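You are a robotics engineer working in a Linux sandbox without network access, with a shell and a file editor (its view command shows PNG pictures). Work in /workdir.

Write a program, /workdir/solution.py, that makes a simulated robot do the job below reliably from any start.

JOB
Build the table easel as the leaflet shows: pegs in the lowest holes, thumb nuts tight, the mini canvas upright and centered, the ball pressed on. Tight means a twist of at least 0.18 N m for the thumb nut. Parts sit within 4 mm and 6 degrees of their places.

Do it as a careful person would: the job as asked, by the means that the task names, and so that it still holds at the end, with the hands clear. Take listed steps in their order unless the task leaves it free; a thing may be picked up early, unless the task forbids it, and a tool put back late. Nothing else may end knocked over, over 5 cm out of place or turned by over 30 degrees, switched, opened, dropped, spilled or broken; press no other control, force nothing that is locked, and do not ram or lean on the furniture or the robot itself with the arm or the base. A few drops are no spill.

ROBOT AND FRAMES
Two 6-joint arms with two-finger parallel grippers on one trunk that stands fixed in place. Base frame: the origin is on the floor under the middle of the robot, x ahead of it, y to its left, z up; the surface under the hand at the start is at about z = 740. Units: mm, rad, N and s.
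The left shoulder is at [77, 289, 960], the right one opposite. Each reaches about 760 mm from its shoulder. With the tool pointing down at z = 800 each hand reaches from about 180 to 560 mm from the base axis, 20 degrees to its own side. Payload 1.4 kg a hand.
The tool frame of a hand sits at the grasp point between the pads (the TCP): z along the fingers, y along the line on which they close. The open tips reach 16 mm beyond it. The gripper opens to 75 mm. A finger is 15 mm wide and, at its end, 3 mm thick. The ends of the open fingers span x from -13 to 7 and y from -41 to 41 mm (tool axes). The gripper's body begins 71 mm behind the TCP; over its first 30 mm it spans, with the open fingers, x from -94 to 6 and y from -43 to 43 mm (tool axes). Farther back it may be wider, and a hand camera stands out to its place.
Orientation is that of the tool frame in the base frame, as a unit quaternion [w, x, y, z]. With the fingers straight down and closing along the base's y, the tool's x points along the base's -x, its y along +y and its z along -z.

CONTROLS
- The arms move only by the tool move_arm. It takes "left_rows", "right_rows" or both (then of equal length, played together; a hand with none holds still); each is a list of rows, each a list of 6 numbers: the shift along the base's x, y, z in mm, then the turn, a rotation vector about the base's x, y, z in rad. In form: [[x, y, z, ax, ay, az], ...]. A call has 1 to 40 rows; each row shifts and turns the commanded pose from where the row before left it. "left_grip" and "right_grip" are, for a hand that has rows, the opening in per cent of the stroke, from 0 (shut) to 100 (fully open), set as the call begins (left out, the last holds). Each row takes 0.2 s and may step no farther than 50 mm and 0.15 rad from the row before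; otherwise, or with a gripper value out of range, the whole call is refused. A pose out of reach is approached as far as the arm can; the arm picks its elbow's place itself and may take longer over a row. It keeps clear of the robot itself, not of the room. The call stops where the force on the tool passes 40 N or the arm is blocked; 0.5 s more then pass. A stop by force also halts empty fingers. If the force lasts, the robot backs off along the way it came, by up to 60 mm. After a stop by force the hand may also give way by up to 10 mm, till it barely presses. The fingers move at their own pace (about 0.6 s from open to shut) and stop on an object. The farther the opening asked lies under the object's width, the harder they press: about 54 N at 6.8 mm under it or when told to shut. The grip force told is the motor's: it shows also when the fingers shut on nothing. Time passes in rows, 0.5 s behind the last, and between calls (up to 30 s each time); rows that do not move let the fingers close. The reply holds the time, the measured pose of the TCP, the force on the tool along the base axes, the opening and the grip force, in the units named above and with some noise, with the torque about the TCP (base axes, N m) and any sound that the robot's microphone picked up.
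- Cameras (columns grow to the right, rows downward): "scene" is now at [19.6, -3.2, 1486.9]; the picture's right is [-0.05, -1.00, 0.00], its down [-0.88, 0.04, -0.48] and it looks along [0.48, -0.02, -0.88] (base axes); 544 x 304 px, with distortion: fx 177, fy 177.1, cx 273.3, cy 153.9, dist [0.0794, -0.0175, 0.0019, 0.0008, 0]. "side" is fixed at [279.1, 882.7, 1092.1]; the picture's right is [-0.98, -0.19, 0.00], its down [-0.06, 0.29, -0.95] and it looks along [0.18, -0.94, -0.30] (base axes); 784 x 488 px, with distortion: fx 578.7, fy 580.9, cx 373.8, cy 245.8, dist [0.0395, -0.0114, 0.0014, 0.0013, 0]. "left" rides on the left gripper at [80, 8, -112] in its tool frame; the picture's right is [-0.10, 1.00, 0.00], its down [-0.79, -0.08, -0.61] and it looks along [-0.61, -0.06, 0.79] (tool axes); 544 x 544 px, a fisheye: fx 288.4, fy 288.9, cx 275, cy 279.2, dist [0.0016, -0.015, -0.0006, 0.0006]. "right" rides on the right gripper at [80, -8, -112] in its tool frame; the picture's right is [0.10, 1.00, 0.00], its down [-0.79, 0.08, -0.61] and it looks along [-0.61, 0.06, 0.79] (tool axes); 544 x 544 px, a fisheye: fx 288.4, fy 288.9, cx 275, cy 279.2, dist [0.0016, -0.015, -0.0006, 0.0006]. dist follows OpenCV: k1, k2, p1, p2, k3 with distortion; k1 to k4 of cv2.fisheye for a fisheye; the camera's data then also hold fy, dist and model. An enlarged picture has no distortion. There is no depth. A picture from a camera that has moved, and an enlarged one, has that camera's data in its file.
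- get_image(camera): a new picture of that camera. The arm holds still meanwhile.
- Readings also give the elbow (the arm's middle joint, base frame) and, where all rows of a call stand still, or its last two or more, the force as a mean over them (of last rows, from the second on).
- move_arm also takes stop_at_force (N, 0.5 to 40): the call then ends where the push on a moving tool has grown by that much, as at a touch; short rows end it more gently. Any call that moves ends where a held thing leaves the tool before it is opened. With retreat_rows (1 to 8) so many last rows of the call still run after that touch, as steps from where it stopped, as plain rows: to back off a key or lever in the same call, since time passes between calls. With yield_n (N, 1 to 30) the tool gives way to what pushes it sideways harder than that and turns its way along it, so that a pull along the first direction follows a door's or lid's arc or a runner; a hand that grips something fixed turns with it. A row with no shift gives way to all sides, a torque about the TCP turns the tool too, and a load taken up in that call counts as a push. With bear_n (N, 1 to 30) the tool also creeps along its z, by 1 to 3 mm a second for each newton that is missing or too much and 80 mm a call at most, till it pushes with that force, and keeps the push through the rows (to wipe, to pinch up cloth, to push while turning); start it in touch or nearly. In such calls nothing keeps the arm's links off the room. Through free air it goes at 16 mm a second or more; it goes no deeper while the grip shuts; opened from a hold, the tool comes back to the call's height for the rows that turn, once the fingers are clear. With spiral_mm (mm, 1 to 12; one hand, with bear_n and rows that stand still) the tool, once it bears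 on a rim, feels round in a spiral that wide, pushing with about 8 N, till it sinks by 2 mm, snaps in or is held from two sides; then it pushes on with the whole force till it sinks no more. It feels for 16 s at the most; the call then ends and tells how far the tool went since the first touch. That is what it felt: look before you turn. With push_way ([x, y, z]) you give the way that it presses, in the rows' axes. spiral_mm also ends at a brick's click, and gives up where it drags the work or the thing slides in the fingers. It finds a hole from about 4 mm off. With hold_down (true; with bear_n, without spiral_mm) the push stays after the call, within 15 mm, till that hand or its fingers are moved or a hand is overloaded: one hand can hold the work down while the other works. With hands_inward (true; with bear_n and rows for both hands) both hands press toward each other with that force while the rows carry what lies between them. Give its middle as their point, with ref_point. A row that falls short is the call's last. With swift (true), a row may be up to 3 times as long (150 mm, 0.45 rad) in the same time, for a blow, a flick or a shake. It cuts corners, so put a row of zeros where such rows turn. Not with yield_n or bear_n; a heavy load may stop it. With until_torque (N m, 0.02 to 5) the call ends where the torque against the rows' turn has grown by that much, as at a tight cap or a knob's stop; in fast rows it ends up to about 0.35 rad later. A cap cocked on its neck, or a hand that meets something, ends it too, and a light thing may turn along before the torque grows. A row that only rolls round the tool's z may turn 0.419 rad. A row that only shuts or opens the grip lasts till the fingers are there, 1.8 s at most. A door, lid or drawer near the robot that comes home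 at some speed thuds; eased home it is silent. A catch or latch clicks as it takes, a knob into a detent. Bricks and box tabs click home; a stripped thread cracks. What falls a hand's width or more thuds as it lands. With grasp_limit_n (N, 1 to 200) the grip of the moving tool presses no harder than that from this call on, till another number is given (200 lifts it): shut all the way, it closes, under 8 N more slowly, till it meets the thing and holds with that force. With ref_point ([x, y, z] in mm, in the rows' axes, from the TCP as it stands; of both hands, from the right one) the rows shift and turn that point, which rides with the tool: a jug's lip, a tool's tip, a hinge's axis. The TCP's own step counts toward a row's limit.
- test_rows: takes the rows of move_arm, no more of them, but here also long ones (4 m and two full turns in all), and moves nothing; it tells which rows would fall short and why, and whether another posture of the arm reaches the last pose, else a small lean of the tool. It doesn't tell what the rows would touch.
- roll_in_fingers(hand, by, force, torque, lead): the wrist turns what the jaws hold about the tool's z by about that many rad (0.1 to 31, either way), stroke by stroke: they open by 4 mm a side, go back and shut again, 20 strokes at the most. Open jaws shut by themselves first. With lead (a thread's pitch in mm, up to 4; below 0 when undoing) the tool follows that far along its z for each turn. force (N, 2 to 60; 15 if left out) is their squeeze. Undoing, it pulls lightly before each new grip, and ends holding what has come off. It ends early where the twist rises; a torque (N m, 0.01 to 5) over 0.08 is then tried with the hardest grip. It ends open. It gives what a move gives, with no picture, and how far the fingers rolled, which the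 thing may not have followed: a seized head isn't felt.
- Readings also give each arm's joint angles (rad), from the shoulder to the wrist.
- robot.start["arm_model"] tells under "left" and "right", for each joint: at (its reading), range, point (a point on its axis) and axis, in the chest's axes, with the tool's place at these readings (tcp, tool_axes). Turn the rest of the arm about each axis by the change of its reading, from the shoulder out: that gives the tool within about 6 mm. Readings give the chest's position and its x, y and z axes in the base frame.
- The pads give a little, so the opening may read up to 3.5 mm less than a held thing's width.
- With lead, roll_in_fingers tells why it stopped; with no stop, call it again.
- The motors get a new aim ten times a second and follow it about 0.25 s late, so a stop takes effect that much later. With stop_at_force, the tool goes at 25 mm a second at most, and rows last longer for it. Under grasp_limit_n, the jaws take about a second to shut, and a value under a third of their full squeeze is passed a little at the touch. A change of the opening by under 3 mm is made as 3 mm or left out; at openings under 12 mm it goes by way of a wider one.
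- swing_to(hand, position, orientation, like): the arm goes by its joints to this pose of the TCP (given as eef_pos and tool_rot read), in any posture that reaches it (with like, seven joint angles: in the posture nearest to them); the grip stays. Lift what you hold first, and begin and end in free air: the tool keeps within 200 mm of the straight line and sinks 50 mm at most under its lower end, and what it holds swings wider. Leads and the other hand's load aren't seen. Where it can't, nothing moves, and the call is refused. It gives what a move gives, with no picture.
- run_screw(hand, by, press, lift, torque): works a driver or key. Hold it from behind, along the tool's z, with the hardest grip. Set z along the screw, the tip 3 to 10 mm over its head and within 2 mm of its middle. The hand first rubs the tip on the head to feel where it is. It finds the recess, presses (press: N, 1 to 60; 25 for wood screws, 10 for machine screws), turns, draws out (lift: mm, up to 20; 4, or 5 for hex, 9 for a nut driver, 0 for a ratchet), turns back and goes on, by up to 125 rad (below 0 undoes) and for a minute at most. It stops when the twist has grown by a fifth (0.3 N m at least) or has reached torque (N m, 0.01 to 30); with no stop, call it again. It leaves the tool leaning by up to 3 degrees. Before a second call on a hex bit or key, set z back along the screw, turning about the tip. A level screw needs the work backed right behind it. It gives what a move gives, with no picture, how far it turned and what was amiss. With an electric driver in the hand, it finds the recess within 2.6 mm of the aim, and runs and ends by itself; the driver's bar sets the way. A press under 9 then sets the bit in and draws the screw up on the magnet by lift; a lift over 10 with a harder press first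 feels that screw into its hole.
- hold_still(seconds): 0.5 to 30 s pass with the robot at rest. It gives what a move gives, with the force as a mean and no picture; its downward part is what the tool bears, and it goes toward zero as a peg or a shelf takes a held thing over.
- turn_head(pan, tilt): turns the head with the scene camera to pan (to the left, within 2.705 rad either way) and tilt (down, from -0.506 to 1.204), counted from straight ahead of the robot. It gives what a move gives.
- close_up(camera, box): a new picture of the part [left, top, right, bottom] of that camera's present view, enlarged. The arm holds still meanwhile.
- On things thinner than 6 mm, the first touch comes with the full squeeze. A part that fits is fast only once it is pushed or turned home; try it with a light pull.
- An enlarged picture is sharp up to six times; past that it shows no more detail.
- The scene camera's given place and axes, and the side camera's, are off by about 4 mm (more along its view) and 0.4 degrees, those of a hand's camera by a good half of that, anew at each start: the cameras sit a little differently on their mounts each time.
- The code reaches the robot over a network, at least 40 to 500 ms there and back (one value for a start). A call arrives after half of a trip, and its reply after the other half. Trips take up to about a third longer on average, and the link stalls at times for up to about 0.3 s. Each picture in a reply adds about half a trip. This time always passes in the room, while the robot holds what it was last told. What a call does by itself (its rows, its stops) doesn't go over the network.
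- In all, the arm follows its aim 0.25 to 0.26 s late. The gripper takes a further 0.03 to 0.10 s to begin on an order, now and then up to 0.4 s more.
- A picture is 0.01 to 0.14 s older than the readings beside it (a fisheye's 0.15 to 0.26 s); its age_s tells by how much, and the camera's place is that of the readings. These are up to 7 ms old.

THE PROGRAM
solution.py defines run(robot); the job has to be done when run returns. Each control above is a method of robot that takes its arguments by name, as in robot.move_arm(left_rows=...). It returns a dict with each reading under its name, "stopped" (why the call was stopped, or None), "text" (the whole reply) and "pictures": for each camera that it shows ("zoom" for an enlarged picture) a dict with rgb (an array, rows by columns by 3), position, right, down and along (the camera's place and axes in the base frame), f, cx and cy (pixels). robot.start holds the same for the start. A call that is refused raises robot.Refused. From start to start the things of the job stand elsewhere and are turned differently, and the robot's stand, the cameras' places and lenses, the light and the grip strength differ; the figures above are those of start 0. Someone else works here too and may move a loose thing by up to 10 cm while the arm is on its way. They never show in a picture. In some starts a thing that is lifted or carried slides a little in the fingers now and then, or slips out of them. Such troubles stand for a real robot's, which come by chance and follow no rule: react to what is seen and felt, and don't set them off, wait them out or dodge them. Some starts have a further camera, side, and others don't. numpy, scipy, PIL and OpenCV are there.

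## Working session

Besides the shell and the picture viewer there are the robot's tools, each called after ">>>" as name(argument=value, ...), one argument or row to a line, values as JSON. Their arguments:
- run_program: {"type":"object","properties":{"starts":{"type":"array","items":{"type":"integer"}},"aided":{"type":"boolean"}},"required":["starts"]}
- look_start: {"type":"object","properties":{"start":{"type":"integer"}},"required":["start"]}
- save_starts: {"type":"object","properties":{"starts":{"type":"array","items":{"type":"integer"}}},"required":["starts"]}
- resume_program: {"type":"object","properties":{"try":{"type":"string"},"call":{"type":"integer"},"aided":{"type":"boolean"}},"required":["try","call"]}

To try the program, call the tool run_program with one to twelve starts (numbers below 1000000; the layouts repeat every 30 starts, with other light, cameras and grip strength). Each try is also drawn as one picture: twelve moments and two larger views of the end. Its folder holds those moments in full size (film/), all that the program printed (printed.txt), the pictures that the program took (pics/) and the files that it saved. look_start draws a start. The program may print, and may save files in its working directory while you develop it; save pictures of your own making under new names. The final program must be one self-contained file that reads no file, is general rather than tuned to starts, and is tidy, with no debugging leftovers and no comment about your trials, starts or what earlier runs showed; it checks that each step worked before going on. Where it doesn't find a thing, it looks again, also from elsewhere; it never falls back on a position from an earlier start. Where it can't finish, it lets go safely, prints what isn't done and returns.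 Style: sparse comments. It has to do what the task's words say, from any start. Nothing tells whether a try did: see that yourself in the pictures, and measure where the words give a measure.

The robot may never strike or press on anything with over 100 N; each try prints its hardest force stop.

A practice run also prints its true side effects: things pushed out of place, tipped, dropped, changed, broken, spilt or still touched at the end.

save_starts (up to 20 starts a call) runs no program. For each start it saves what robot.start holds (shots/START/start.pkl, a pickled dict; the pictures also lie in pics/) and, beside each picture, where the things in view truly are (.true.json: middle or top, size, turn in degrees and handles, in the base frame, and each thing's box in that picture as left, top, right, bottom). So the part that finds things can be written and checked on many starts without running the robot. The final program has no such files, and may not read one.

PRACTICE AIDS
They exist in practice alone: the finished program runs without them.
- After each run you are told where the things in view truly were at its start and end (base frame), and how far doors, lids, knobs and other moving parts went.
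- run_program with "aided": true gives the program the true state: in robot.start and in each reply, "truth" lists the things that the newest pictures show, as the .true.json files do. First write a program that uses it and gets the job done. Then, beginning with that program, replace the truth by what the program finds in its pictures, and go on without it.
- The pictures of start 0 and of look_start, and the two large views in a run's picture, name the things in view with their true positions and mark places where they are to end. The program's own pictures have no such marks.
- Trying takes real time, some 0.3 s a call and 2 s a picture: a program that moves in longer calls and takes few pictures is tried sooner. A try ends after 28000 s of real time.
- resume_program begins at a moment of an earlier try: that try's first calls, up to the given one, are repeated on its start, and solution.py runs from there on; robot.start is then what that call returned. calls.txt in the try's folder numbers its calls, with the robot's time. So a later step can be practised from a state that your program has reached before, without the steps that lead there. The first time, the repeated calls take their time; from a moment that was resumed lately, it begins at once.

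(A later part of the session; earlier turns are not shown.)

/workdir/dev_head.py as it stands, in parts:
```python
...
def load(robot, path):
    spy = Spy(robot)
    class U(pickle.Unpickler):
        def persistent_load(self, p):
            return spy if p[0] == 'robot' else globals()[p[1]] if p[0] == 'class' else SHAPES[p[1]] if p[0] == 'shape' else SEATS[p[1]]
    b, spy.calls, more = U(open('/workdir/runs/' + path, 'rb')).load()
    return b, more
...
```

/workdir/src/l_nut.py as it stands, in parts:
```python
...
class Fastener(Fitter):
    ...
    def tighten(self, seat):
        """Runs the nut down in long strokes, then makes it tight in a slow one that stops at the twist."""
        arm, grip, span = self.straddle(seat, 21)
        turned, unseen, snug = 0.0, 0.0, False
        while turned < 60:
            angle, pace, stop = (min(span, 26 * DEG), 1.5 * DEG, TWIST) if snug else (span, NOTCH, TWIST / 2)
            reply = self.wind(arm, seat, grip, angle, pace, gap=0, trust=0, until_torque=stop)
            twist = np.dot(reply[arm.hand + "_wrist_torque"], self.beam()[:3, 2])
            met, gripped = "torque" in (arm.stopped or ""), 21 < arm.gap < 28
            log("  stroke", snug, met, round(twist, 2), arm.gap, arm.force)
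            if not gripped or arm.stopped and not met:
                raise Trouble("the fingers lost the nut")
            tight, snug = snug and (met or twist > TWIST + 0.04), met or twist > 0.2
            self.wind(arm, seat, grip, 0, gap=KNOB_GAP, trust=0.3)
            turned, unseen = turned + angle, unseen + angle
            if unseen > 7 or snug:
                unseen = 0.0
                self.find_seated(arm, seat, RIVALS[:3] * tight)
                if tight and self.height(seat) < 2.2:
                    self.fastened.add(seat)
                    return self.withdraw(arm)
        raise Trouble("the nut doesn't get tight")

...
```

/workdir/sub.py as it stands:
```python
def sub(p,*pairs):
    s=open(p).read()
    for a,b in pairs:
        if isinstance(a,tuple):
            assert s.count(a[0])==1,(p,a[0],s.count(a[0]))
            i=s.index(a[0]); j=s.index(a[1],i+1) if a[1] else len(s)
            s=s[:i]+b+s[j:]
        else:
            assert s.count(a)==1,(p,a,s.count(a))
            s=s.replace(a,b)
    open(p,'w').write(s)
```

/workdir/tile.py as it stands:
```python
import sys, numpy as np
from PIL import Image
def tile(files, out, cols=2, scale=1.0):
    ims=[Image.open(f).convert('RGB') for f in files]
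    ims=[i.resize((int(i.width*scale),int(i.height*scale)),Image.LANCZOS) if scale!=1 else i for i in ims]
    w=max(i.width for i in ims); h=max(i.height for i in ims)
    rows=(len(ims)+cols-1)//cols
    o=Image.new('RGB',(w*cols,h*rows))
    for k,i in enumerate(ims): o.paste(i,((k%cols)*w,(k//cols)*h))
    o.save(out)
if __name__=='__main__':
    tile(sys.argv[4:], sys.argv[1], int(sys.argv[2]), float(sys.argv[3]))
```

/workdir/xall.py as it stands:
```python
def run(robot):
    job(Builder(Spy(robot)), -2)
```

```bash
cd /workdir && cat src/m_*.py src/n_*.py dev_head.py summ.sh lastlog.sh
```

```text
# ---------------------------------------------------------------- choosing where the easel is built

STAGING = 2.0
YARD = Shape(GREY).box((-125, 125), (-107, 107), (0, 60)).done()


def built_before(seat, T):
    """Stand-ins for the easel on a base at T as it is when the seat's turn comes."""
    return [Node(T, shape=SHAPES["base"])] + [Node(T @ BEAM @ s.poses[0], shape=SHAPES[s.kind])
                                              for s in SEATS[:SEATS.index(seat)]]


class Planner(Fastener):
    def menu(self, seat):
        """Runs of tool poses (base's axes) that seat a part clear of the easel, their openings, and costs by arm."""
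        thing, on_table = self.of_kind(seat.kind)[-seat.side], shift(0, 0, TABLE)
        coming, shut, width, dislike = grips_for(thing, seat.kind == "canvas")
        taking = np.array([self.pick_costs(a, thing, coming, opening(coming, shut, width), dislike) for a in self.arms])
        if seat.kind != "canvas":
            taking = np.minimum(taking, dislike + STAGING)
        runs = (BEAM @ seat.ways[None] @ shut[:, None, None]).reshape(-1, 4, 4, 4)
        grip = np.repeat(np.arange(len(shut)), len(seat.poses))
        _, first, which = np.unique(runs[:, 0].reshape(-1, 16).round(2) + 0.0, True, True, axis=0)
        cost = np.full((2, len(first)), NEVER)
        for row, values in zip(cost, taking):
            np.minimum.at(row, which.ravel(), values[grip])
        runs, gaps = runs[first], np.minimum(75, width[grip[first]] + 10)
        keep = np.flatnonzero((cost.min(0) < NEVER) & (runs[:, 0, 2, 2] < 0.3))
        keep = keep[np.argsort(cost.min(0)[keep] + self.rng.uniform(0, 2, len(keep)))[:600]]
        for gap in np.unique(gaps[keep]):
            k = keep[gaps[keep] == gap]
            clear = hand_gaps((on_table @ runs[k]).reshape(-1, 4, 4), gap, built_before(seat, on_table), 5)
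            cost[:, k] += strain(clear.reshape(-1, 4).min(1), 7, 1)
        keep = keep[cost.min(0)[keep] < NEVER][:220]
        return runs[keep], gaps[keep], cost[:, keep]

    def clear(self, area):
        for thing in list(self.things):
            if (thing.kind in GRIPS and thing.kind not in ("base", "canvas") and thing.parent is None
                    and part_gaps(thing.kind, thing.world()[None], [area], False)[0] < 0):
                self.clear_away(thing)

    def sites(self):
        """Poses of the base from which every part can be seated, and their costs."""
        grid = [(x, y, a) for x in np.arange(self.edge + 100, 560, 20) for y in np.arange(-200, 241, 25)
                for a in np.arange(24) * 15 * DEG]
        T = np.array([shift(x, y, TABLE) @ turn(EZ, a) for x, y, a in grid] + [self.base().world()])
        T = T[apply(T, CLOUDS["base"])[..., 0].min(1) > self.edge + 3]
        fixed = [t for t in self.things if t.kind in ("holder", "block", "canvas")] + self.fixtures
        cost = strain(part_gaps("base", T, fixed + [self.lane()], False), 40, 10)
        for thing in self.things:
            if thing.kind in GRIPS and thing.kind not in ("base", "canvas"):
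                own = apply(np.linalg.inv(T), apply(thing.world(), CLOUDS[thing.kind][::3]))
                cost += 1.2 * (np.abs(own[..., :2]) < YARD.high[:2]).all(2).any(1)
        menus = {seat: self.menu(seat) for seat in SEATS}
        for seat in sorted(SEATS, key=lambda s: len(menus[s][0])):
            T, cost = T[cost < NEVER], cost[cost < NEVER]
            runs, _, extra = menus[seat]
            ends = T[:, None, None] @ runs[:, ::3]
            cost += np.min([(self.reach_cost(a, ends) + e).min(1, initial=NEVER) for a, e in zip(self.arms, extra)], 0)
        best = np.argsort(cost)[:40]
        T, cost = T[best], cost[best]
        for i in np.flatnonzero(cost < NEVER):
            for seat, (runs, gaps, extra) in menus.items():
                free, hindered = [], []
                for arm, e in zip(self.arms, extra):
                    plain = self.reach_cost(arm, T[i] @ runs) + e
                    k = np.argsort(plain)[:12]
                    poses = (T[i] @ runs[k]).reshape(-1, 4, 4)
                    limbs = Space(arm, None, built_before(seat, T[i]) + fixed, 0).limbs(arm.joints(poses)[0]) + 4
                    clear = np.minimum(limbs, hand_gaps(poses, gaps[k].max(), fixed + [PLATFORM], NEVER))
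                    free.append(plain.min())
                    hindered.append((plain[k] + strain(clear.reshape(-1, 4).min(1), 20, 4)).min())
                cost[i] += min(hindered) - min(free)
        return T[cost < NEVER], cost[cost < NEVER]

    def carry(self, thing, plan):
        if plan is None:
            raise Trouble(f"the {thing.kind} can't be moved")
        self.pick(thing, plan)
        self.put_down(plan.arm, plan.goal)

    def clear_away(self, thing):
        spots, crowding = self.spots(thing)
        near = norm(apply(spots, [thing.shape.centre])[:, 0, :2] - self.site[:2, 3], axis=1)
        cost = crowding + np.maximum(0, 260 - near) / 50
        best = np.argsort(cost)[:60]
        self.carry(thing, self.transfer_plan(thing, spots[best], cost[best]))

    def make_site(self):
        """Clears the place chosen for the easel and sets the base down there."""
        base = self.base()
        if self.site is None:
            T, cost = self.sites()
            if not len(T):
                raise Trouble("there is no place to build the easel")
            self.site = T[np.argmin(cost - 1.5 * np.isclose(T, base.world()).all((1, 2)))]
            self.reserved = [Node(self.site, shape=YARD), self.lane()]
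            log("SITE", self.site[:3, 3], yaw_of(self.site) / DEG, cost.min())
        self.clear(self.reserved[0])
        for _ in range(4):
            d = gap_between(base.world(), self.site)
            if norm(d[:2]) < 14 and abs(d[5]) < 6 * DEG:
                return
            plan = self.transfer_plan(base, self.site[None], np.zeros(1))
            log("BASE", plan and (plan.arm.hand, plan.cost))
            if plan is None or plan.cost > 12:
                spots = np.array([moved(self.site @ turn(EZ, a * 20 * DEG), (x, y, 0)) for a in range(18)
                                  for x in (0, 40) for y in (-60, 0, 60)])
                spots = spots[apply(spots, CLOUDS["base"])[..., 0].min(1) > self.edge]
                cost = strain(part_gaps("base", spots, [t for t in self.things if t is not base], False), 25, 8)
                halfway = self.transfer_plan(base, spots, cost + np.abs(gap_between(spots, self.site)[:, 5]))
                log("HALFWAY", halfway and (halfway.arm.hand, halfway.cost))
                plan = halfway if plan is None or halfway and halfway.cost + 5 < plan.cost else plan
            self.carry(base, plan)
            self.look_at(plan.arm, base, 10)
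        raise Trouble("the base can't be brought to its place")


# ---------------------------------------------------------------- the job

# How far a part may stand out from its seat, and how far a nut or the ball may before it is made fast.
HIGHEST = dict(upright=1.6, peg=2.6, ledge=2, rail=1.6, nut=2.5, mast=2, canvas=2.2, clamp=2.5, ball=2.5)
HIGHEST_LOOSE = dict(nut=8.5, ball=4.5)


class Builder(Planner):
    def prepare(self):
        for arm in self.arms:
            self.aim_camera(arm)
            arm.follow([PARKED])
        self.first_survey()
        if not self.of_kind("base"):
            raise Trouble("the base can't be found")
        self.base().loosen()
        for arm in self.arms:
            self.calibrate(arm)
            self.park(arm)
        self.align_head()
        self.search()

    def line_up(self, arm, seat):
        """Brings the held part before its seat and returns the pose to seat it in."""
        thing = arm.held
        for _ in range(3):
            cost, P = self.seat_costs(arm, seat, thing, inv(thing.local())[None], np.array([arm.gap]),
                                      self.guide(seat), -2.5)
            log("line up", cost)
            if cost[0] >= NEVER:
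                raise Trouble(f"the {thing.kind} is held badly")
            before = thing.local()
            self.go(arm, arm.joints(self.tool_at(arm, seat, P[0], seat.travel + 18))[0])
            self.check_hold(arm)
            slid = gap_between(before, thing.local())
            if norm(slid[:3]) + 100 * norm(slid[3:]) < 8:
                break
        return P[0]

    def lead_in(self, arm, seat, P, mouths):
        self.at_seat = seat
        for mouth in mouths:
            self.thread(arm, seat, P, mouth)
        if seat.kind in HIGHEST_LOOSE:
            arm.slide(self.tool_at(arm, seat, P, 3 if seat.kind == "nut" else 0), 3, trust=0)
        else:
            self.send_home(arm, seat, P)
        self.release(arm, seat, P)
        self.withdraw(arm)
        self.at_seat = None
        self.find_seated(arm, seat, RIVALS)
        self.dismiss_eye()

    def insert(self, seat):
        arm = next((a for a in self.arms if a.held), None) or self.fetch(seat)
        P = self.line_up(arm, seat)
        self.post_eye(arm, seat, P, seat.mouths[0])
        self.sight(arm, seat, P, seat.mouths[0], 8)
        save(f"{SEATS.index(seat)}h", self, P=P)
        self.lead_in(arm, seat, P, seat.mouths)

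    def reseat(self, seat, afresh):
        """Takes hold of a part that doesn't sit as it should and works it home, if need be from the start."""
        thing, P = self.seated[seat], seat.poses[0]
        plan = self.direct_plan(seat, thing)
        arm = plan.arm
        log("RESEAT", seat.kind, arm.hand, plan.cost, afresh)
        if plan.cost >= NEVER:
            raise Trouble(f"the {seat.kind} can't be taken hold of again")
        self.park(self.other(arm))
        self.go(arm, arm.joints(self.approach(thing.world() @ plan.shut)[2])[0], plan.gap)
        for step in (1, 0):
            self.find_seated(arm, seat)
            arm.slide(self.approach(thing.world() @ plan.shut)[step], 6, trust=0.4)
        self.close_on(thing, plan)
        del self.seated[seat]
        self.at_seat = seat
        self.post_eye(arm, seat, P, 10)
        out = self.sight(arm, seat, P, 10, 8)[1]
        self.lead_in(arm, seat, P, [m for m in seat.mouths if m < out + 2 or afresh and m == seat.mouths[-1]])

    def astray(self, seat):
        d = self.offset(self.seated[seat], seat, seat.poses[0])
        if seat.kind == "canvas":
            return abs(d[0]) > 2.3 or abs(d[1]) > 4 or norm(d[3:]) > 5 * DEG
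        return norm(np.cross(d[:3], seat.out)) > 5 or norm(np.cross(d[3:], seat.out)) > 7 * DEG

    def sits_well(self, seat):
        loose = seat.kind in HIGHEST_LOOSE and seat not in self.fastened
        return self.height(seat) < (HIGHEST_LOOSE if loose else HIGHEST)[seat.kind] and not self.astray(seat)

    def adopt(self, seat):
        """Looks whether a part that is lost or in doubt is in its place."""
        if seat not in self.seated:
            thing = new_thing(seat.kind, self.guide(seat) @ seat.poses[0])
            self.seated[seat] = thing.put(inv(self.base().world()) @ thing.T, self.base())
            self.things.append(thing)
        self.seated[seat].doubted = False
        if not self.inspect(seat):
            self.things.remove(self.seated.pop(seat))
            self.survey()

    def install(self, seat):
        lost = seat not in self.seated and not self.loose(seat.kind) and not any(a.held for a in self.arms)
        if lost or seat in self.seated and self.seated[seat].doubted:
            self.adopt(seat)
        if seat not in self.seated:
            if seat.kind == "canvas":
                self.clear(self.lane())
            self.insert(seat)
        self.put_right(seat)
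        if seat.kind in HIGHEST_LOOSE and seat not in self.fastened:
            (self.tighten if seat.kind == "nut" else self.press)(seat)

    def put_right(self, seat):
        for attempt in range(3):
            if self.sits_well(seat) or self.inspect(seat) and self.sits_well(seat):
                return
            if seat in self.fastened:
                self.fastened.remove(seat)
            else:
                self.reseat(seat, attempt > 0 or self.astray(seat))
        if not self.sits_well(seat):
            raise Trouble(f"the {seat.kind} doesn't sit in its place")

    def check(self, seat):
        if seat in self.seated and not self.inspect(seat):
            self.seated[seat].doubted = True
        self.install(seat)

    def lay_down(self, arm):
        thing = arm.held
        rest = min(resting(thing.kind), key=lambda T: -T[2, :3] @ thing.taken_from[2, :3])
        spots, cost = self.spots(thing, rest if thing.kind == "canvas" else thing.taken_from)
        runs = self.approach(spots @ inv(thing.local()))
        cost = cost + self.reach_cost(arm, runs)
        best = np.argsort(cost)[:60]
        bodies = [t for t in self.things if t is not thing] + self.fixtures
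        cost = cost[best] + self.room_cost(arm, runs[best], np.full(len(best), min(75, arm.gap + 13)), bodies)
        self.put_down(arm, spots[best[cost.argmin()]])

    def free_hands(self, keep=()):
        """Draws the hands back from the work and lays down what they hold, save the kinds to keep."""
        ways = [self.guide(self.at_seat)[:3, :3] @ self.at_seat.out] if self.at_seat else []
        for arm in sorted(self.arms, key=lambda a: a.held is None):
            if arm.held and arm.gap < 2:
                self.things.remove(arm.held)
                arm.held = None
            if arm.held is None and arm.gap < KNOB_GAP - 2:
                arm.set_gap(KNOB_GAP)
            if arm.held and self.at_seat:
                out = self.offset(arm.held, self.at_seat, self.at_seat.poses[0])[:3] @ self.at_seat.out
                arm.slide(moved(arm.T, ways[0] * max(0, self.at_seat.travel + 10 - out)), 6)
            self.withdraw(arm, ways)
        self.eye = self.at_seat = None
        for arm in self.arms:
            if arm.held and arm.held.kind not in keep:
                self.park(self.other(arm))
                self.lay_down(arm)

    def persist(self, step, *args):
        for attempt in range(7):
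            try:
                if attempt:
                    self.free_hands(["canvas"] * (attempt % 3 > 0))
                    self.survey()
                return step(*args)
            except (Trouble, ValueError, self.robot.Refused) as trouble:
                log("TROUBLE", trouble, "" if isinstance(trouble, Trouble) else traceback.format_exc())
                save(f"t{self.robot.calls}", self)
                last = trouble
        raise Trouble(last)

import pickle, time, traceback
LOG = open("log.txt", "w")
np.set_printoptions(precision=2, suppress=True, linewidth=200)
def log(*a):
    print(*a, file=LOG, flush=True)
NAMES={'easel base':'base','easel upright':'upright','ledge peg':'peg','canvas ledge':'ledge','cross rail':'rail','thumb nut':'nut','easel mast':'mast','mini canvas':'canvas','canvas clamp':'clamp','mast ball':'ball','canvas holder':'holder','peg holder':'block'}
def truth_pose(t):
    T=pose(t['centre'],rot(EZ*t['yaw']*DEG)@rot(EX*t['tilt']*DEG))
    if t['name']=='mini canvas': return T@turn(EX,-math.pi/2)@shift(0,0,-75)
    if t['name']=='ledge peg': T=T@turn(EX,math.pi)
    return T@shift(0,0,-t['size'][2]/2)
def aided(robot, cls=None):
    b = (cls or Planner)(Spy(robot))
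    b.things = [new_thing(NAMES[t['name']], truth_pose(t), 1, 1) for t in robot.start['truth'] if t['name'] in NAMES]
    b.of_kind('base')[0].loosen()
    x = b.of_kind('block')[0].T[0, 3] + 340
    b.edge = x - 340 - 95
    b.fixtures = [Node(np.eye(4), shape=Shape(WHITE).solid([(x + a, y, z) for y in (-400, 300) for a, z in ((0, 740), (150, 1010), (250, 740))]).done())]
    for a in b.arms: b.aim_camera(a)
    for a in b.arms: a.follow([PARKED])
    return b

class Spy:
    def __init__(self, robot, calls=0):
        self.__dict__.update(r=robot, calls=calls, start=robot.start, Refused=robot.Refused, last=None, known={})
    def __getattr__(self, name):
        f = getattr(self.r, name)
        def call(**kw):
            self.calls += 1
            r = f(**kw); self.last = r
            if name in ('get_image', 'close_up'):
                for k in {t['name'] for t in r.get('truth', [])}: self.known[k] = [t for t in r['truth'] if t['name'] == k]
            extra = [l for l in r['text'].split('\n') if not l.startswith(('time', 'left_', 'right_', 'chest', 'head', 'left j', 'right j', 'picture', 'truth')) and l.strip()]
            if extra and name not in ('get_image', 'close_up'): log('   #', self.calls, name, *extra)
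            return r
        return call
class _P(pickle.Pickler):
    def persistent_id(self, o):
        if isinstance(o, Spy): return ('robot',)
        if isinstance(o, type) and globals().get(o.__name__) is o and o.__module__ == __name__: return ('class', o.__name__)
        if isinstance(o, Shape):
            for k, s in SHAPES.items():
                if s is o: return ('shape', k)
        if isinstance(o, Seat): return ('seat', SEATS.index(o))
def save(tag, b, **more):
    with open(f'state_{tag}.pkl', 'wb') as f: _P(f).dump((b, b.robot.calls, more))
    log('SAVED', tag, 'call', b.robot.calls)
def load(robot, path):
    spy = Spy(robot)
    class U(pickle.Unpickler):
        def persistent_load(self, p):
            return spy if p[0] == 'robot' else globals()[p[1]] if p[0] == 'class' else SHAPES[p[1]] if p[0] == 'shape' else SEATS[p[1]]
    b, spy.calls, more = U(open('/workdir/runs/' + path, 'rb')).load()
    return b, more
def truth(b, *kinds):
    return [(NAMES[t['name']], t['centre'], t['yaw'], t['tilt']) for t in b.robot.get_image(camera='scene')['truth'] if NAMES.get(t['name']) in kinds]
SHOWN = [0]
def show(fit, views):
    ims = []
    for view in views:
        im = view.rgb.copy()
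        for t in fit.traces:
            if t.view is not view: continue
            for p, h in zip(t.uv + t.offsets()[:, None] * t.across, t.hit):
                cv2.circle(im, tuple(int(round(c * 16)) for c in p), 12, (0, 255, 0) if h > .3 else (255, 0, 255), -1, cv2.LINE_AA, 4)
        ims.append(cv2.resize(im, (544, 544)) if im.shape[:2] != (544, 544) else im)
    SHOWN[0] += 1
    cv2.imwrite(f'w{SHOWN[0]:03d}.jpg', np.hstack(ims)[..., ::-1]); log('     shown', SHOWN[0])
def judge(b, n, fresh=False):
    if fresh and 'truth' in b.robot.start: b.robot.get_image(camera='scene')
    T = b.robot.known
    if 'easel base' not in T: return ''
    seat = SEATS[n]; t = T['easel base'][0]
    beam = truth_pose(t) @ BEAM
    want = apply(seat.poses[0], SHAPES[seat.kind].centre)
    c = [apply(inv(beam), t['centre']) - want for name, ts in T.items() if NAMES.get(name) == seat.kind for t in ts]
    return f"{seat.kind}{np.round(min(c, key=norm), 0).astype(int).tolist()}".replace(' ', '') if c else seat.kind + '?'
#!/bin/bash
# summ.sh NNN : one short block per start
cd /workdir; for d in runs/$1_*; do echo "== $d miss $(grep -c ^MISS $d/log.txt) stir $(grep -c ^STIR $d/log.txt) jam $(grep -c ^JAM $d/log.txt) staged $(grep -c ^put $d/log.txt) calls $(wc -l < $d/calls.txt) last $(grep ^CLOCK $d/log.txt | tail -1 | cut -d' ' -f2-5)"; grep -n -e ^TROUBLE -e ^RESEAT -e ^DONE -e Error -e 'left the tool' -e 'thud' $d/log.txt | cut -c1-110 | head -${2:-8}; grep ^VERDICT $d/log.txt; done
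#!/bin/bash
cd /workdir; d=${1:-$(ls -d runs/* | tail -1)}; echo $d; grep -v -e calibrate -e '^   try' -e '^  read' -e '^found' -e '^confirm' -e '^SAVED [0-9]*h' -e '^eye' -e '^put' -e '^   watch' -e '^look' -e '^hold' -e '^shut' -e '^at grip' $d/log.txt | awk '/shown/{s=$2;next}{print (s? "w" s:"") $0; s=""}' | cut -c1-220; tail -5 $d/printed.txt
```

```bash
cd /workdir && python - <<'E'
from sub import sub
sub('src/l_nut.py',("RIVALS[:3] * tight","RIVALS[:3] if tight else ()"))
E
ls runs | tail -9; grep -n -B8 -m2 "missed the base" runs/032_start4/log.txt | cut -c1-220; echo; grep -n -B8 -m2 "held badly" runs/032_start5/log.txt | cut -c1-220; echo; grep -n -B6 -m1 "no grip" runs/032_start8/log.txt | cut -c1-220
```

```text
031_start5
032_start0
032_start2
032_start4
032_start5
032_start6
032_start7
032_start8
032_start9
138-hold ledge 0.72 [ 0.89  0.15 -7.01  0.81  1.3  -0.36] 55.4
139-put None [-2.85  0.36  2.04] [ 0.85  0.13  0.75 -0.1  -0.18  0.02]
140-BASE ('left', np.float64(4.212388148190117))
141-look base 0.97 [1.46] [0.58 1.37 0.   0.   0.   0.06] [-0.02 -0.01 -0.18 -0.05  0.18 -0.01]
142-look base 0.97 [1.46] [0.35 0.25 0.   0.   0.   0.09] [ 0.03 -0.07 -0.59 -0.05  0.26  0.  ]
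143-   # 93 move_arm stopped in row 3 (left hand): the force on the tool changed by as much as was asked; the commanded pose now lies on the row's line, as far along as the tool got
144-at grip [ 0.01  1.67 22.61  1.38 -0.32  0.24] stopped in row 3 (left hand): the force on the tool changed by as much as was asked; the commanded pose now lies on the row's line, as far along as the tool got [0.7 0.  
145-shut 0.0 22 [-1.91  0.55  0.83]
146:TROUBLE the fingers missed the base 
--
160-confirm nut 0.97 0.94
161-confirm ball 0.9 1.0
162-BASE ('left', np.float64(4.210524815298652))
163-look base 0.97 [1.46] [0.51 1.87 0.   0.   0.   0.05] [-0.15 -0.03  0.52  0.06 -0.04  0.02]
164-look base 0.97 [1.46] [ 0.16 -0.08  0.    0.    0.    0.07] [ 0.08 -0.04 -0.34 -0.02  0.13 -0.01]
165-   # 108 move_arm stopped in row 4 (left hand): the force on the tool changed by as much as was asked; the commanded pose now lies on the row's line, as far along as the tool got
166-at grip [-0.13  0.21 23.44  1.21  0.14 -0.07] stopped in row 4 (left hand): the force on the tool changed by as much as was asked; the commanded pose now lies on the row's line, as far along as the tool got [-1.  -0.
167-shut 0.0 22 [-2.8   1.1   0.72]
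168:TROUBLE the fingers missed the base 

329-look ledge 0.96 [1.46] [0.08 0.09 0.   0.   0.   0.04] [ 0.04 -0.01  0.12 -0.03  0.04 -0.  ]
330-   # 344 move_arm stopped in row 3 (right hand): the force on the tool changed by as much as was asked; the commanded pose now lies on the row's line, as far along as the tool got
331-at grip [ 0.42 -1.17 21.43  0.14  0.21  0.17] stopped in row 3 (right hand): the force on the tool changed by as much as was asked; the commanded pose now lies on the row's line, as far along as the tool got [1.2 0.4
332-shut 54.9 56 [-0.03  0.05  0.46]
333-hold ledge 0.46 [-2.87 -0.95  5.55  0.25 -1.41  0.56] 54.9
334-hold ledge 0.47 [-3.58 -0.3  10.58 -0.1  -4.18  0.79] 54.9
335-hold ledge 0.54 [  1.56  -0.99 -42.38   0.78  -5.81  -1.11] 54.9
336-line up [1000.]
337:TROUBLE the ledge is held badly 
--
354-look ledge 0.96 [1.47 0.78 1.45] [ 0.44 -1.54  0.    0.    0.   -0.21] [ 0.02  0.1   0.17 -0.06 -0.02 -0.01]
355-look ledge 0.95 [1.43] [-0.03  0.26  0.    0.    0.    0.02] [-0.   -0.07 -0.03 -0.02  0.08  0.  ]
356-at grip [0.08 0.39 0.87 0.2  0.1  0.15] None [-0.95 -0.42  2.89]
357-shut 55.8 56 [-1.06  0.06  3.02]
358-hold ledge 0.42 [-0.57 -0.08  1.55  0.23 -4.12  1.37] 55.8
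359-hold ledge 0.6 [  2.06  -1.23 -20.99   0.63  -5.24  -0.35] 55.8
360-hold ledge 0.54 [  2.24  -0.7  -23.37   0.64  -8.17  -1.19] 55.8
361-line up [1000.]
362:TROUBLE the ledge is held badly 

219-     shown 20
220- seated [ 0.09 -0.32  0.05  1.36  0.01 -1.1 ]
221-SAVED 3 call 219
222-CLOCK 2 peg 354 48 peg[0,-1,0]
223-DIRECT peg left 1000.74 [[0.0, 1.0, 0.0, -0.0], [0.0, -0.0, 1.0, -10.96], [1.0, 0.0, -0.0, 6.5]]
224-STAGED None
225:TROUBLE no grip gets the peg to its place 
```

```bash
cd /workdir && sed -n 90,96p runs/032_start4/calls.txt | cut -c1-600; sed -n 144p runs/032_start4/log.txt | cut -c200-; ls runs/032_start4 | head -30; ls runs/032_start4/pics | tail -5; sed -n 300,336p runs/032_start5/log.txt | cut -c1-200
```

```text
90 244.1 s close_up
91 245.8 s move_arm
92 245.9 s close_up
93 247.3 s move_arm
94 249.0 s move_arm
95 250.8 s move_arm
96 252.8 s move_arm
ool got [0.7 0.  1.1]
calls.txt
film
film.png
log.txt
pics
printed.txt
solution.py
state_p.pkl
state_t110.pkl
state_t124.pkl
state_t138.pkl
state_t152.pkl
state_t166.pkl
state_t47.pkl
state_t95.pkl
w001.jpg
191_zoom.png
193_zoom.json
193_zoom.png
197_scene.json
197_scene.png
 sight [  0.17 -43.18  -0.11  -0.27  -0.38  -0.15] at 24.8 [ 1.12 -0.09  0.77]
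SAVED 3h call 306
   watch peg [('peg', 0.95), ('base', 0.9), ('upright', 0.98), ('upright', 0.93), ('peg', 0.0)] [array([ 0.03,  0.39,  0.84, -0.11,  0.18, -0.08]), array([-0.19, -0.07, -0.01, -0.07,  0.05,  0.14])]
     shown 33
 sight [  1.09 -28.38  -1.36   0.26   0.03  -0.12] at 24.8 [ 3.5  0.1 -0.7]
   watch peg [('peg', 0.97), ('base', 0.89), ('upright', 0.98), ('upright', 0.93), ('peg', 0.0)] [array([-0.16,  0.11,  0.37,  0.05,  0.12, -0.09]), array([-0.01,  0.19, -0.  ,  0.03, -0.02, -0.02])]
     shown 34
 sight [ -1.03 -27.15   0.19  -0.16  -0.23   0.05] at 24.8 [ 3.1 -1.  -0.5]
   watch peg [('peg', 0.97), ('base', 0.89), ('upright', 0.98), ('upright', 0.93), ('peg', 0.0)] [array([ 0.44, -0.25,  0.04, -0.07,  0.01,  0.08]), array([-0.17, -0.36,  0.22, -0.09,  0.03,  0.05])]
     shown 35
 sight [ -1.31 -25.59   0.69   0.03   0.06  -0.23] at 24.8 [ 2.5 -1.6 -0.7]
   watch peg [('peg', 0.97), ('base', 0.88), ('upright', 0.98), ('upright', 0.93), ('peg', 0.0)] [array([-0.2 ,  0.02, -0.04, -0.12, -0.05,  0.  ]), array([ 0.13,  0.22, -0.02,  0.03, -0.04, -0.07])]
     shown 36
 sight [  0.4  -21.38   0.29  -0.23  -0.58   0.14] at 24.8 [ 3.4 -1.  -0.2]
   watch peg [('peg', 0.79), ('base', 0.86), ('upright', 0.92), ('upright', 0.94), ('peg', 0.0)] [array([ 0.3 , -0.61,  0.11, -0.02,  0.01, -0.1 ]), array([ 0.94, -0.19,  1.24,  0.1 , -0.11, -0.09])]
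     shown 37
 sight [ 0.22 -1.97  0.84 -0.33 -0.74  0.49] at 8 [ 4.  -1.1 -0.7]
JAM
   watch peg [('peg', 0.78), ('base', 0.87), ('upright', 0.93), ('upright', 0.92), ('peg', 0.0)] [array([ 0.1 , -0.17, -0.07,  0.01, -0.02,  0.03]), array([ 0.05, -0.08,  0.13, -0.02, -0.  , -0.  ])]
     shown 38
 sight [ 0.48 -0.87  0.71 -0.52  0.59 -0.39] at 8 [ 0.21 -0.78 -1.15]
   rivals [ 0.44  3.    6.    9.   12.  ] [0.97 1.07 0.47 0.37 0.25]
   watch peg [('peg', 0.68), ('base', 0.81), ('upright', 0.94), ('upright', 0.9), ('peg', 0.0)] [array([-0.25,  0.47,  0.82,  0.18,  0.27, -0.08]), array([ 0.1 ,  0.23, -0.11, -0.01, -0.04, -0.07])]
     shown 39
 seated [-0.22 -0.37  0.23  1.08 -0.05  0.2 ]
SAVED 4 call 338
CLOCK 3 peg 434 54 peg[0,0,0]
DIRECT ledge right 3.79 [[-1.0, 0.0, 0.0, -44.0], [0.0, 1.0, 0.0, 0.0], [0.0, 0.0, -1.0, 20.0]]
look ledge 0.98 [1.49 0.79 1.47] [-1.73 -2.    0.    0.    0.   -1.57] [-0.06  0.16  0.15 -0.08  0.06 -0.02]
look ledge 0.96 [1.46] [0.08 0.09 0.   0.   0.   0.04] [ 0.04 -0.01  0.12 -0.03  0.04 -0.  ]
   # 344 move_arm stopped in row 3 (right hand): the force on the tool changed by as much as was asked; the commanded pose now lies on the row's line, as far along as the tool got
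at grip [ 0.42 -1.17 21.43  0.14  0.21  0.17] stopped in row 3 (right hand): the force on the tool changed by as much as was asked; the commanded pose now lies on the row's line, as far along as the t
shut 54.9 56 [-0.03  0.05  0.46]
hold ledge 0.46 [-2.87 -0.95  5.55  0.25 -1.41  0.56] 54.9
hold ledge 0.47 [-3.58 -0.3  10.58 -0.1  -4.18  0.79] 54.9
hold ledge 0.54 [  1.56  -0.99 -42.38   0.78  -5.81  -1.11] 54.9
line up [1000.]
```

```bash
cd /workdir && sed -n 338,348p runs/032_start5/calls.txt; ls runs/032_start5/pics | grep -E '^3(4|5|6)[0-9].*png'; python tile.py tmp/a.png 3 0.8 $(ls runs/032_start5/pics/3{4,5,6}*_zoom.png | head -12)
```

```text
338 705.0 s move_arm
339 709.3 s move_arm
340 712.5 s move_arm
341 712.6 s close_up
342 714.5 s move_arm
343 714.5 s close_up
344 715.9 s move_arm
345 717.5 s move_arm
346 719.1 s move_arm
347 719.2 s close_up
348 721.4 s move_arm
342_zoom.png
346_zoom.png
347_zoom.png
351_zoom.png
352_zoom.png
354_zoom.png
355_zoom.png
357_zoom.png
358_zoom.png
361_zoom.png
362_zoom.png
368_zoom.png
369_zoom.png
```

View /workdir/tmp/a.png

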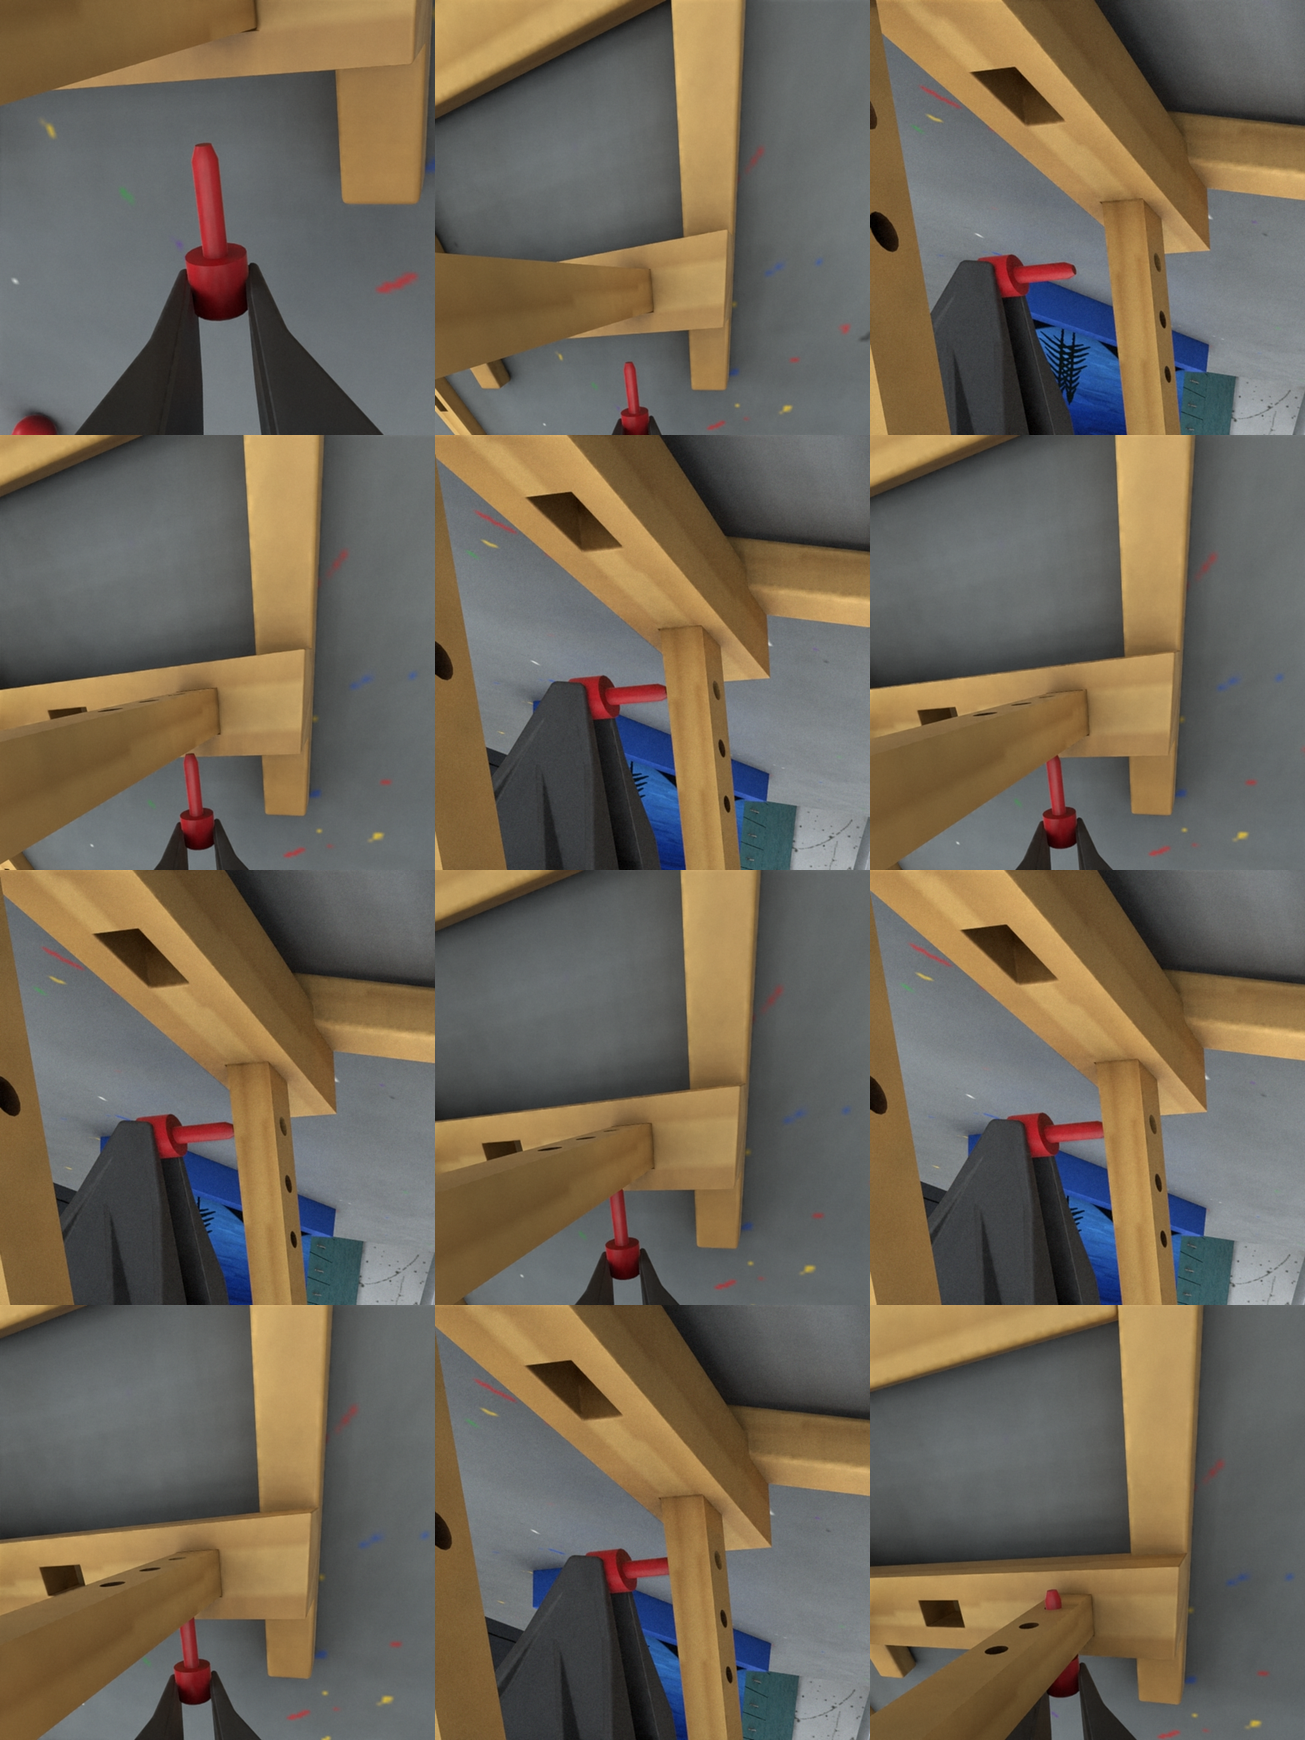

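```bash
cd /workdir && cat > pic.py <<'E'
#!/usr/bin/env python
"""pic.py rundir from_call to_call [cols scale]: tile the pictures taken in these calls into tmp/a.png"""
import sys,glob,subprocess
d,a,b=sys.argv[1],int(sys.argv[2]),int(sys.argv[3])
calls=[l.split() for l in open(d+'/calls.txt')]
pc=[int(c[0]) for c in calls if c[3] in('close_up','get_image')]
pics=sorted([p for p in glob.glob(d+'/pics/*.png') if not p.split('/')[-1].startswith('000_')],key=lambda p:int(p.split('/')[-1].split('_')[0]))
pc=pc[len(pc)-len(pics):]
sel=[(c,p) for c,p in zip(pc,pics) if a<=c<=b]
print([(c,p.split('/')[-1]) for c,p in sel])
subprocess.run(['python','tile.py','tmp/a.png',*(sys.argv[4:6] or ['3','0.7']),*[p for c,p in sel]])
E
python pic.py runs/032_start5 341 347 3 0.7
```

```text
[(341, '383_zoom.png'), (343, '385_zoom.png'), (347, '389_zoom.png')]
```

View /workdir/tmp/a.png

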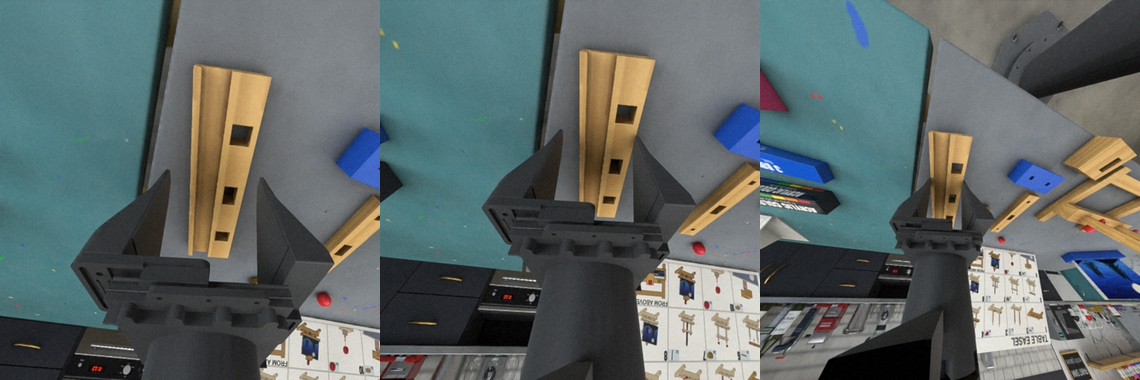

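```bash
cd /workdir && python - <<'E'
import cv2,json
im=cv2.imread('runs/032_start5/pics/389_zoom.png'); print(im.shape, json.load(open('runs/032_start5/pics/389_zoom.json')))
cv2.imwrite('tmp/a.png',cv2.resize(im[150:400,150:400],(800,800),interpolation=cv2.INTER_CUBIC))
E
grep -c . runs/032_start5/printed.txt; grep -n "^hold ledge" runs/032_start*/log.txt | cut -c1-120 | head -40
```

```text
(544, 544, 3) {'position': [340.3, -389.0, 906.3], 'right': [-0.323, 0.9464, -0.0025], 'down': [0.7594, 0.2607, 0.5961], 'along': [0.5649, 0.1907, -0.8029], 'f': 126.8, 'cx': 271.8, 'cy': 271.8, 'age_s': 0.2}
0
runs/032_start0/log.txt:249:hold ledge 0.9 [ 1.21 -0.03  0.59 -1.01 -0.29 -0.24] 55.6
runs/032_start0/log.txt:251:hold ledge 0.84 [ 0.28  0.17 -0.41 -0.41  0.68 -0.  ] 55.6
runs/032_start2/log.txt:283:hold ledge 0.93 [ 1.69  0.06 -0.29 -0.2   0.02 -0.49] 55.4
runs/032_start2/log.txt:284:hold ledge 0.94 [ 0.05  0.04 -0.01  0.1  -0.04  0.05] 55.4
runs/032_start2/log.txt:291:hold ledge 0.94 [-0.68 -0.03  0.18 -0.25  0.1   0.18] 55.4
runs/032_start2/log.txt:293:hold ledge 0.91 [ 0.03  0.03 -0.08  0.2  -0.02 -0.05] 55.4
runs/032_start4/log.txt:137:hold ledge 0.97 [ 1.36  0.15 -0.64 -0.68  0.26  0.19] 55.5
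runs/032_start4/log.txt:138:hold ledge 0.72 [ 0.89  0.15 -7.01  0.81  1.3  -0.36] 55.4
runs/032_start5/log.txt:105:hold ledge 0.39 [-0.1  -0.21 -1.85  0.18 -0.61 -0.35] 55.5
runs/032_start5/log.txt:106:hold ledge 0.66 [ -0.93  -2.29 -12.77   1.3    5.95   1.72] 55.5
runs/032_start5/log.txt:107:hold ledge 0.79 [-0.56 -1.39  4.78 -1.95 -2.51 -1.05] 55.5
runs/032_start5/log.txt:333:hold ledge 0.46 [-2.87 -0.95  5.55  0.25 -1.41  0.56] 54.9
runs/032_start5/log.txt:334:hold ledge 0.47 [-3.58 -0.3  10.58 -0.1  -4.18  0.79] 54.9
runs/032_start5/log.txt:335:hold ledge 0.54 [  1.56  -0.99 -42.38   0.78  -5.81  -1.11] 54.9
runs/032_start5/log.txt:339:hold ledge 0.53 [-0.27 -0.06  0.43 -0.26  0.39  0.16] 54.9
runs/032_start5/log.txt:340:hold ledge 0.58 [-0.05 -0.06  0.47 -0.29  0.65  0.18] 54.9
runs/032_start5/log.txt:341:hold ledge 0.7 [-0.46 -0.42 12.05 -3.23 -0.36 -0.04] 54.9
runs/032_start5/log.txt:358:hold ledge 0.42 [-0.57 -0.08  1.55  0.23 -4.12  1.37] 55.8
runs/032_start5/log.txt:359:hold ledge 0.6 [  2.06  -1.23 -20.99   0.63  -5.24  -0.35] 55.8
runs/032_start5/log.txt:360:hold ledge 0.54 [  2.24  -0.7  -23.37   0.64  -8.17  -1.19] 55.8
runs/032_start5/log.txt:364:hold ledge 0.54 [ 2.03 -0.03 -0.53 -0.11  1.02  0.02] 55.8
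runs/032_start5/log.txt:365:hold ledge 0.54 [ 2.28 -0.05 -0.25 -0.23  1.75  0.18] 55.8
runs/032_start5/log.txt:366:hold ledge 0.66 [ 4.49 -0.78  8.18 -3.22  7.85  2.14] 55.8
runs/032_start5/log.txt:383:hold ledge 0.42 [ 0.22 -0.56 -1.93  0.14 -0.72  1.41] 55.8
runs/032_start5/log.txt:384:hold ledge 0.59 [  2.53  -1.37 -21.38   0.64  -4.14  -0.03] 55.8
runs/032_start5/log.txt:385:hold ledge 0.6 [  2.45  -1.32 -21.6    0.77  -4.22  -0.01] 55.8
runs/032_start5/log.txt:389:hold ledge 0.57 [ 0.38 -0.21  1.31 -0.33 -1.24 -0.18] 55.8
runs/032_start5/log.txt:390:hold ledge 0.57 [ 0.35 -0.24  1.79 -0.46 -1.32 -0.16] 55.8
runs/032_start5/log.txt:391:hold ledge 0.69 [ 1.47 -0.76  7.18 -2.36  3.91  1.36] 55.8
runs/032_start5/log.txt:408:hold ledge 0.42 [ 0.18 -0.51 -2.17 -0.03 -1.17  1.27] 55.8
runs/032_start5/log.txt:409:hold ledge 0.58 [  2.7   -1.18 -20.51   0.79  -5.46  -0.52] 55.8
runs/032_start5/log.txt:410:hold ledge 0.53 [  3.36  -0.03 -26.27   0.07  -6.31  -1.01] 55.8
runs/032_start5/log.txt:414:hold ledge 0.5 [-2.37 -0.29  2.05 -0.54 -0.94 -0.2 ] 55.8
runs/032_start5/log.txt:415:hold ledge 0.52 [-2.25 -0.38  3.38 -0.98 -0.7  -0.07] 55.8
runs/032_start5/log.txt:416:hold ledge 0.68 [ 2.43 -1.09 11.71 -4.07  7.12  2.07] 55.8
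runs/032_start5/log.txt:433:hold ledge 0.43 [-0.68 -0.39 -1.68 -0.42  0.13  0.97] 55.8
runs/032_start5/log.txt:434:hold ledge 0.52 [  0.58  -0.77 -22.53   0.77  -7.98  -1.2 ] 55.8
runs/032_start5/log.txt:435:hold ledge 0.57 [  0.9   -0.63 -23.34   0.47  -7.35  -1.12] 55.8
runs/032_start5/log.txt:439:hold ledge 0.53 [ 0.05 -0.1   0.11 -0.17  0.63  0.06] 55.5
runs/032_start5/log.txt:440:hold ledge 0.61 [ 1.05 -0.36  3.22 -1.22  2.64  0.77] 55.5
```

View /workdir/tmp/a.png

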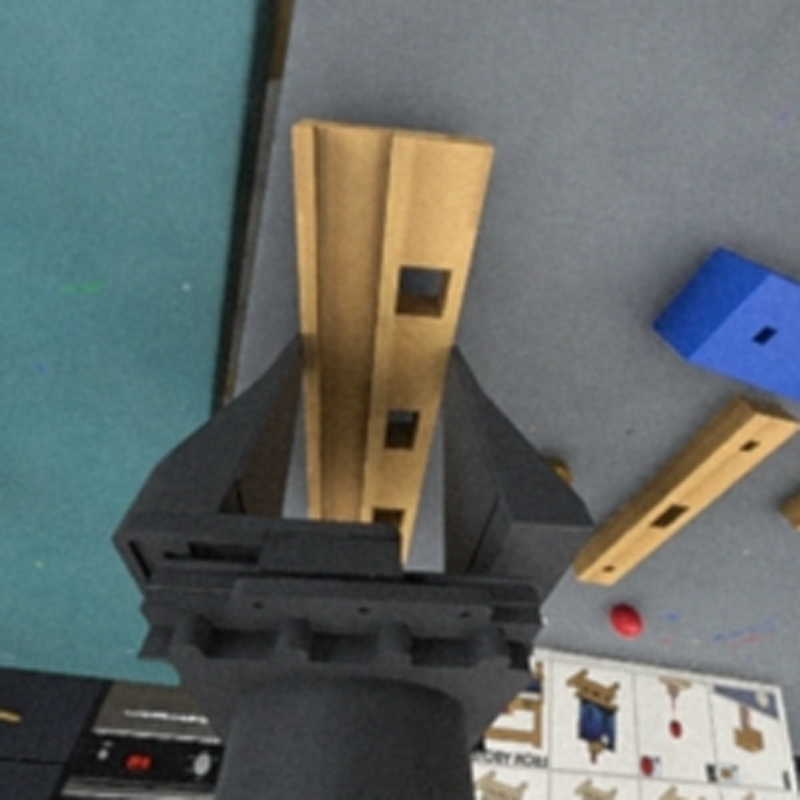

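```bash
cd /workdir && for p in 383 385 389; do cat runs/032_start5/pics/${p}_zoom.json | cut -c1-150; echo; done; grep -h "^at grip" runs/032_start*/log.txt | grep stopped | sed 's/stopped in row \([0-9]\).*got/row\1/' ; grep -h "^at grip" runs/032_start*/log.txt | wc -l;  grep -h "^put" runs/032_start*/log.txt | grep stopped | sed 's/stopped in row \([0-9]\).*got/row\1/'; python pic.py runs/032_start4 90 98 3 0.7
```

```text
{"position": [341.7, -387.9, 916.8], "right": [-0.3479, 0.9375, 0.0001], "down": [0.7517, 0.2788, 0.5978], "along": [0.5604, 0.208, -0.8017], "f": 273

{"position": [340.2, -389.9, 888.6], "right": [-0.3225, 0.9465, -0.0054], "down": [0.7584, 0.2618, 0.5969], "along": [0.5663, 0.1885, -0.8023], "f": 2

{"position": [340.3, -389.0, 906.3], "right": [-0.323, 0.9464, -0.0025], "down": [0.7594, 0.2607, 0.5961], "along": [0.5649, 0.1907, -0.8029], "f": 12

at grip [ 0.01  1.67 22.61  1.38 -0.32  0.24] row3 [0.7 0.  1.1]
at grip [-0.13  0.21 23.44  1.21  0.14 -0.07] row4 [-1.  -0.4  2. ]
at grip [ 0.97  1.29 21.49  0.72 -0.16 -0.16] row3 [-4.9  1.8  1.8]
at grip [ 1.    1.72 23.    0.75  0.32  0.09] row3 [ 0.4 -0.5  1.4]
at grip [ 0.85  1.9  21.72  0.85  0.26  0.33] row3 [-3.6  0.6  1. ]
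at grip [-1.27  0.64 22.84  0.29  0.    0.15] row2 [ 0.1 -0.5  0.1]
at grip [ 0.42 -1.17 21.43  0.14  0.21  0.17] row3 [1.2 0.4 0.8]
84
put row3 [ 0.9 -1.6  0.5] [-0.19  0.91  1.14  0.22  0.07 -0.13]
put row4 [5.2 1.5 1.4] [-0.87 -0.27  2.37  0.05 -0.07  0.07]
put row5 [-7.36  0.38  7.01] [ 0.82 -0.18  3.62  0.14 -0.25 -0.2 ]
put row5 [-4.54  4.51  1.58] [ 0.66 -0.11  1.54 -0.12 -0.37 -0.02]
[(90, '113_zoom.png'), (92, '115_zoom.png')]
```

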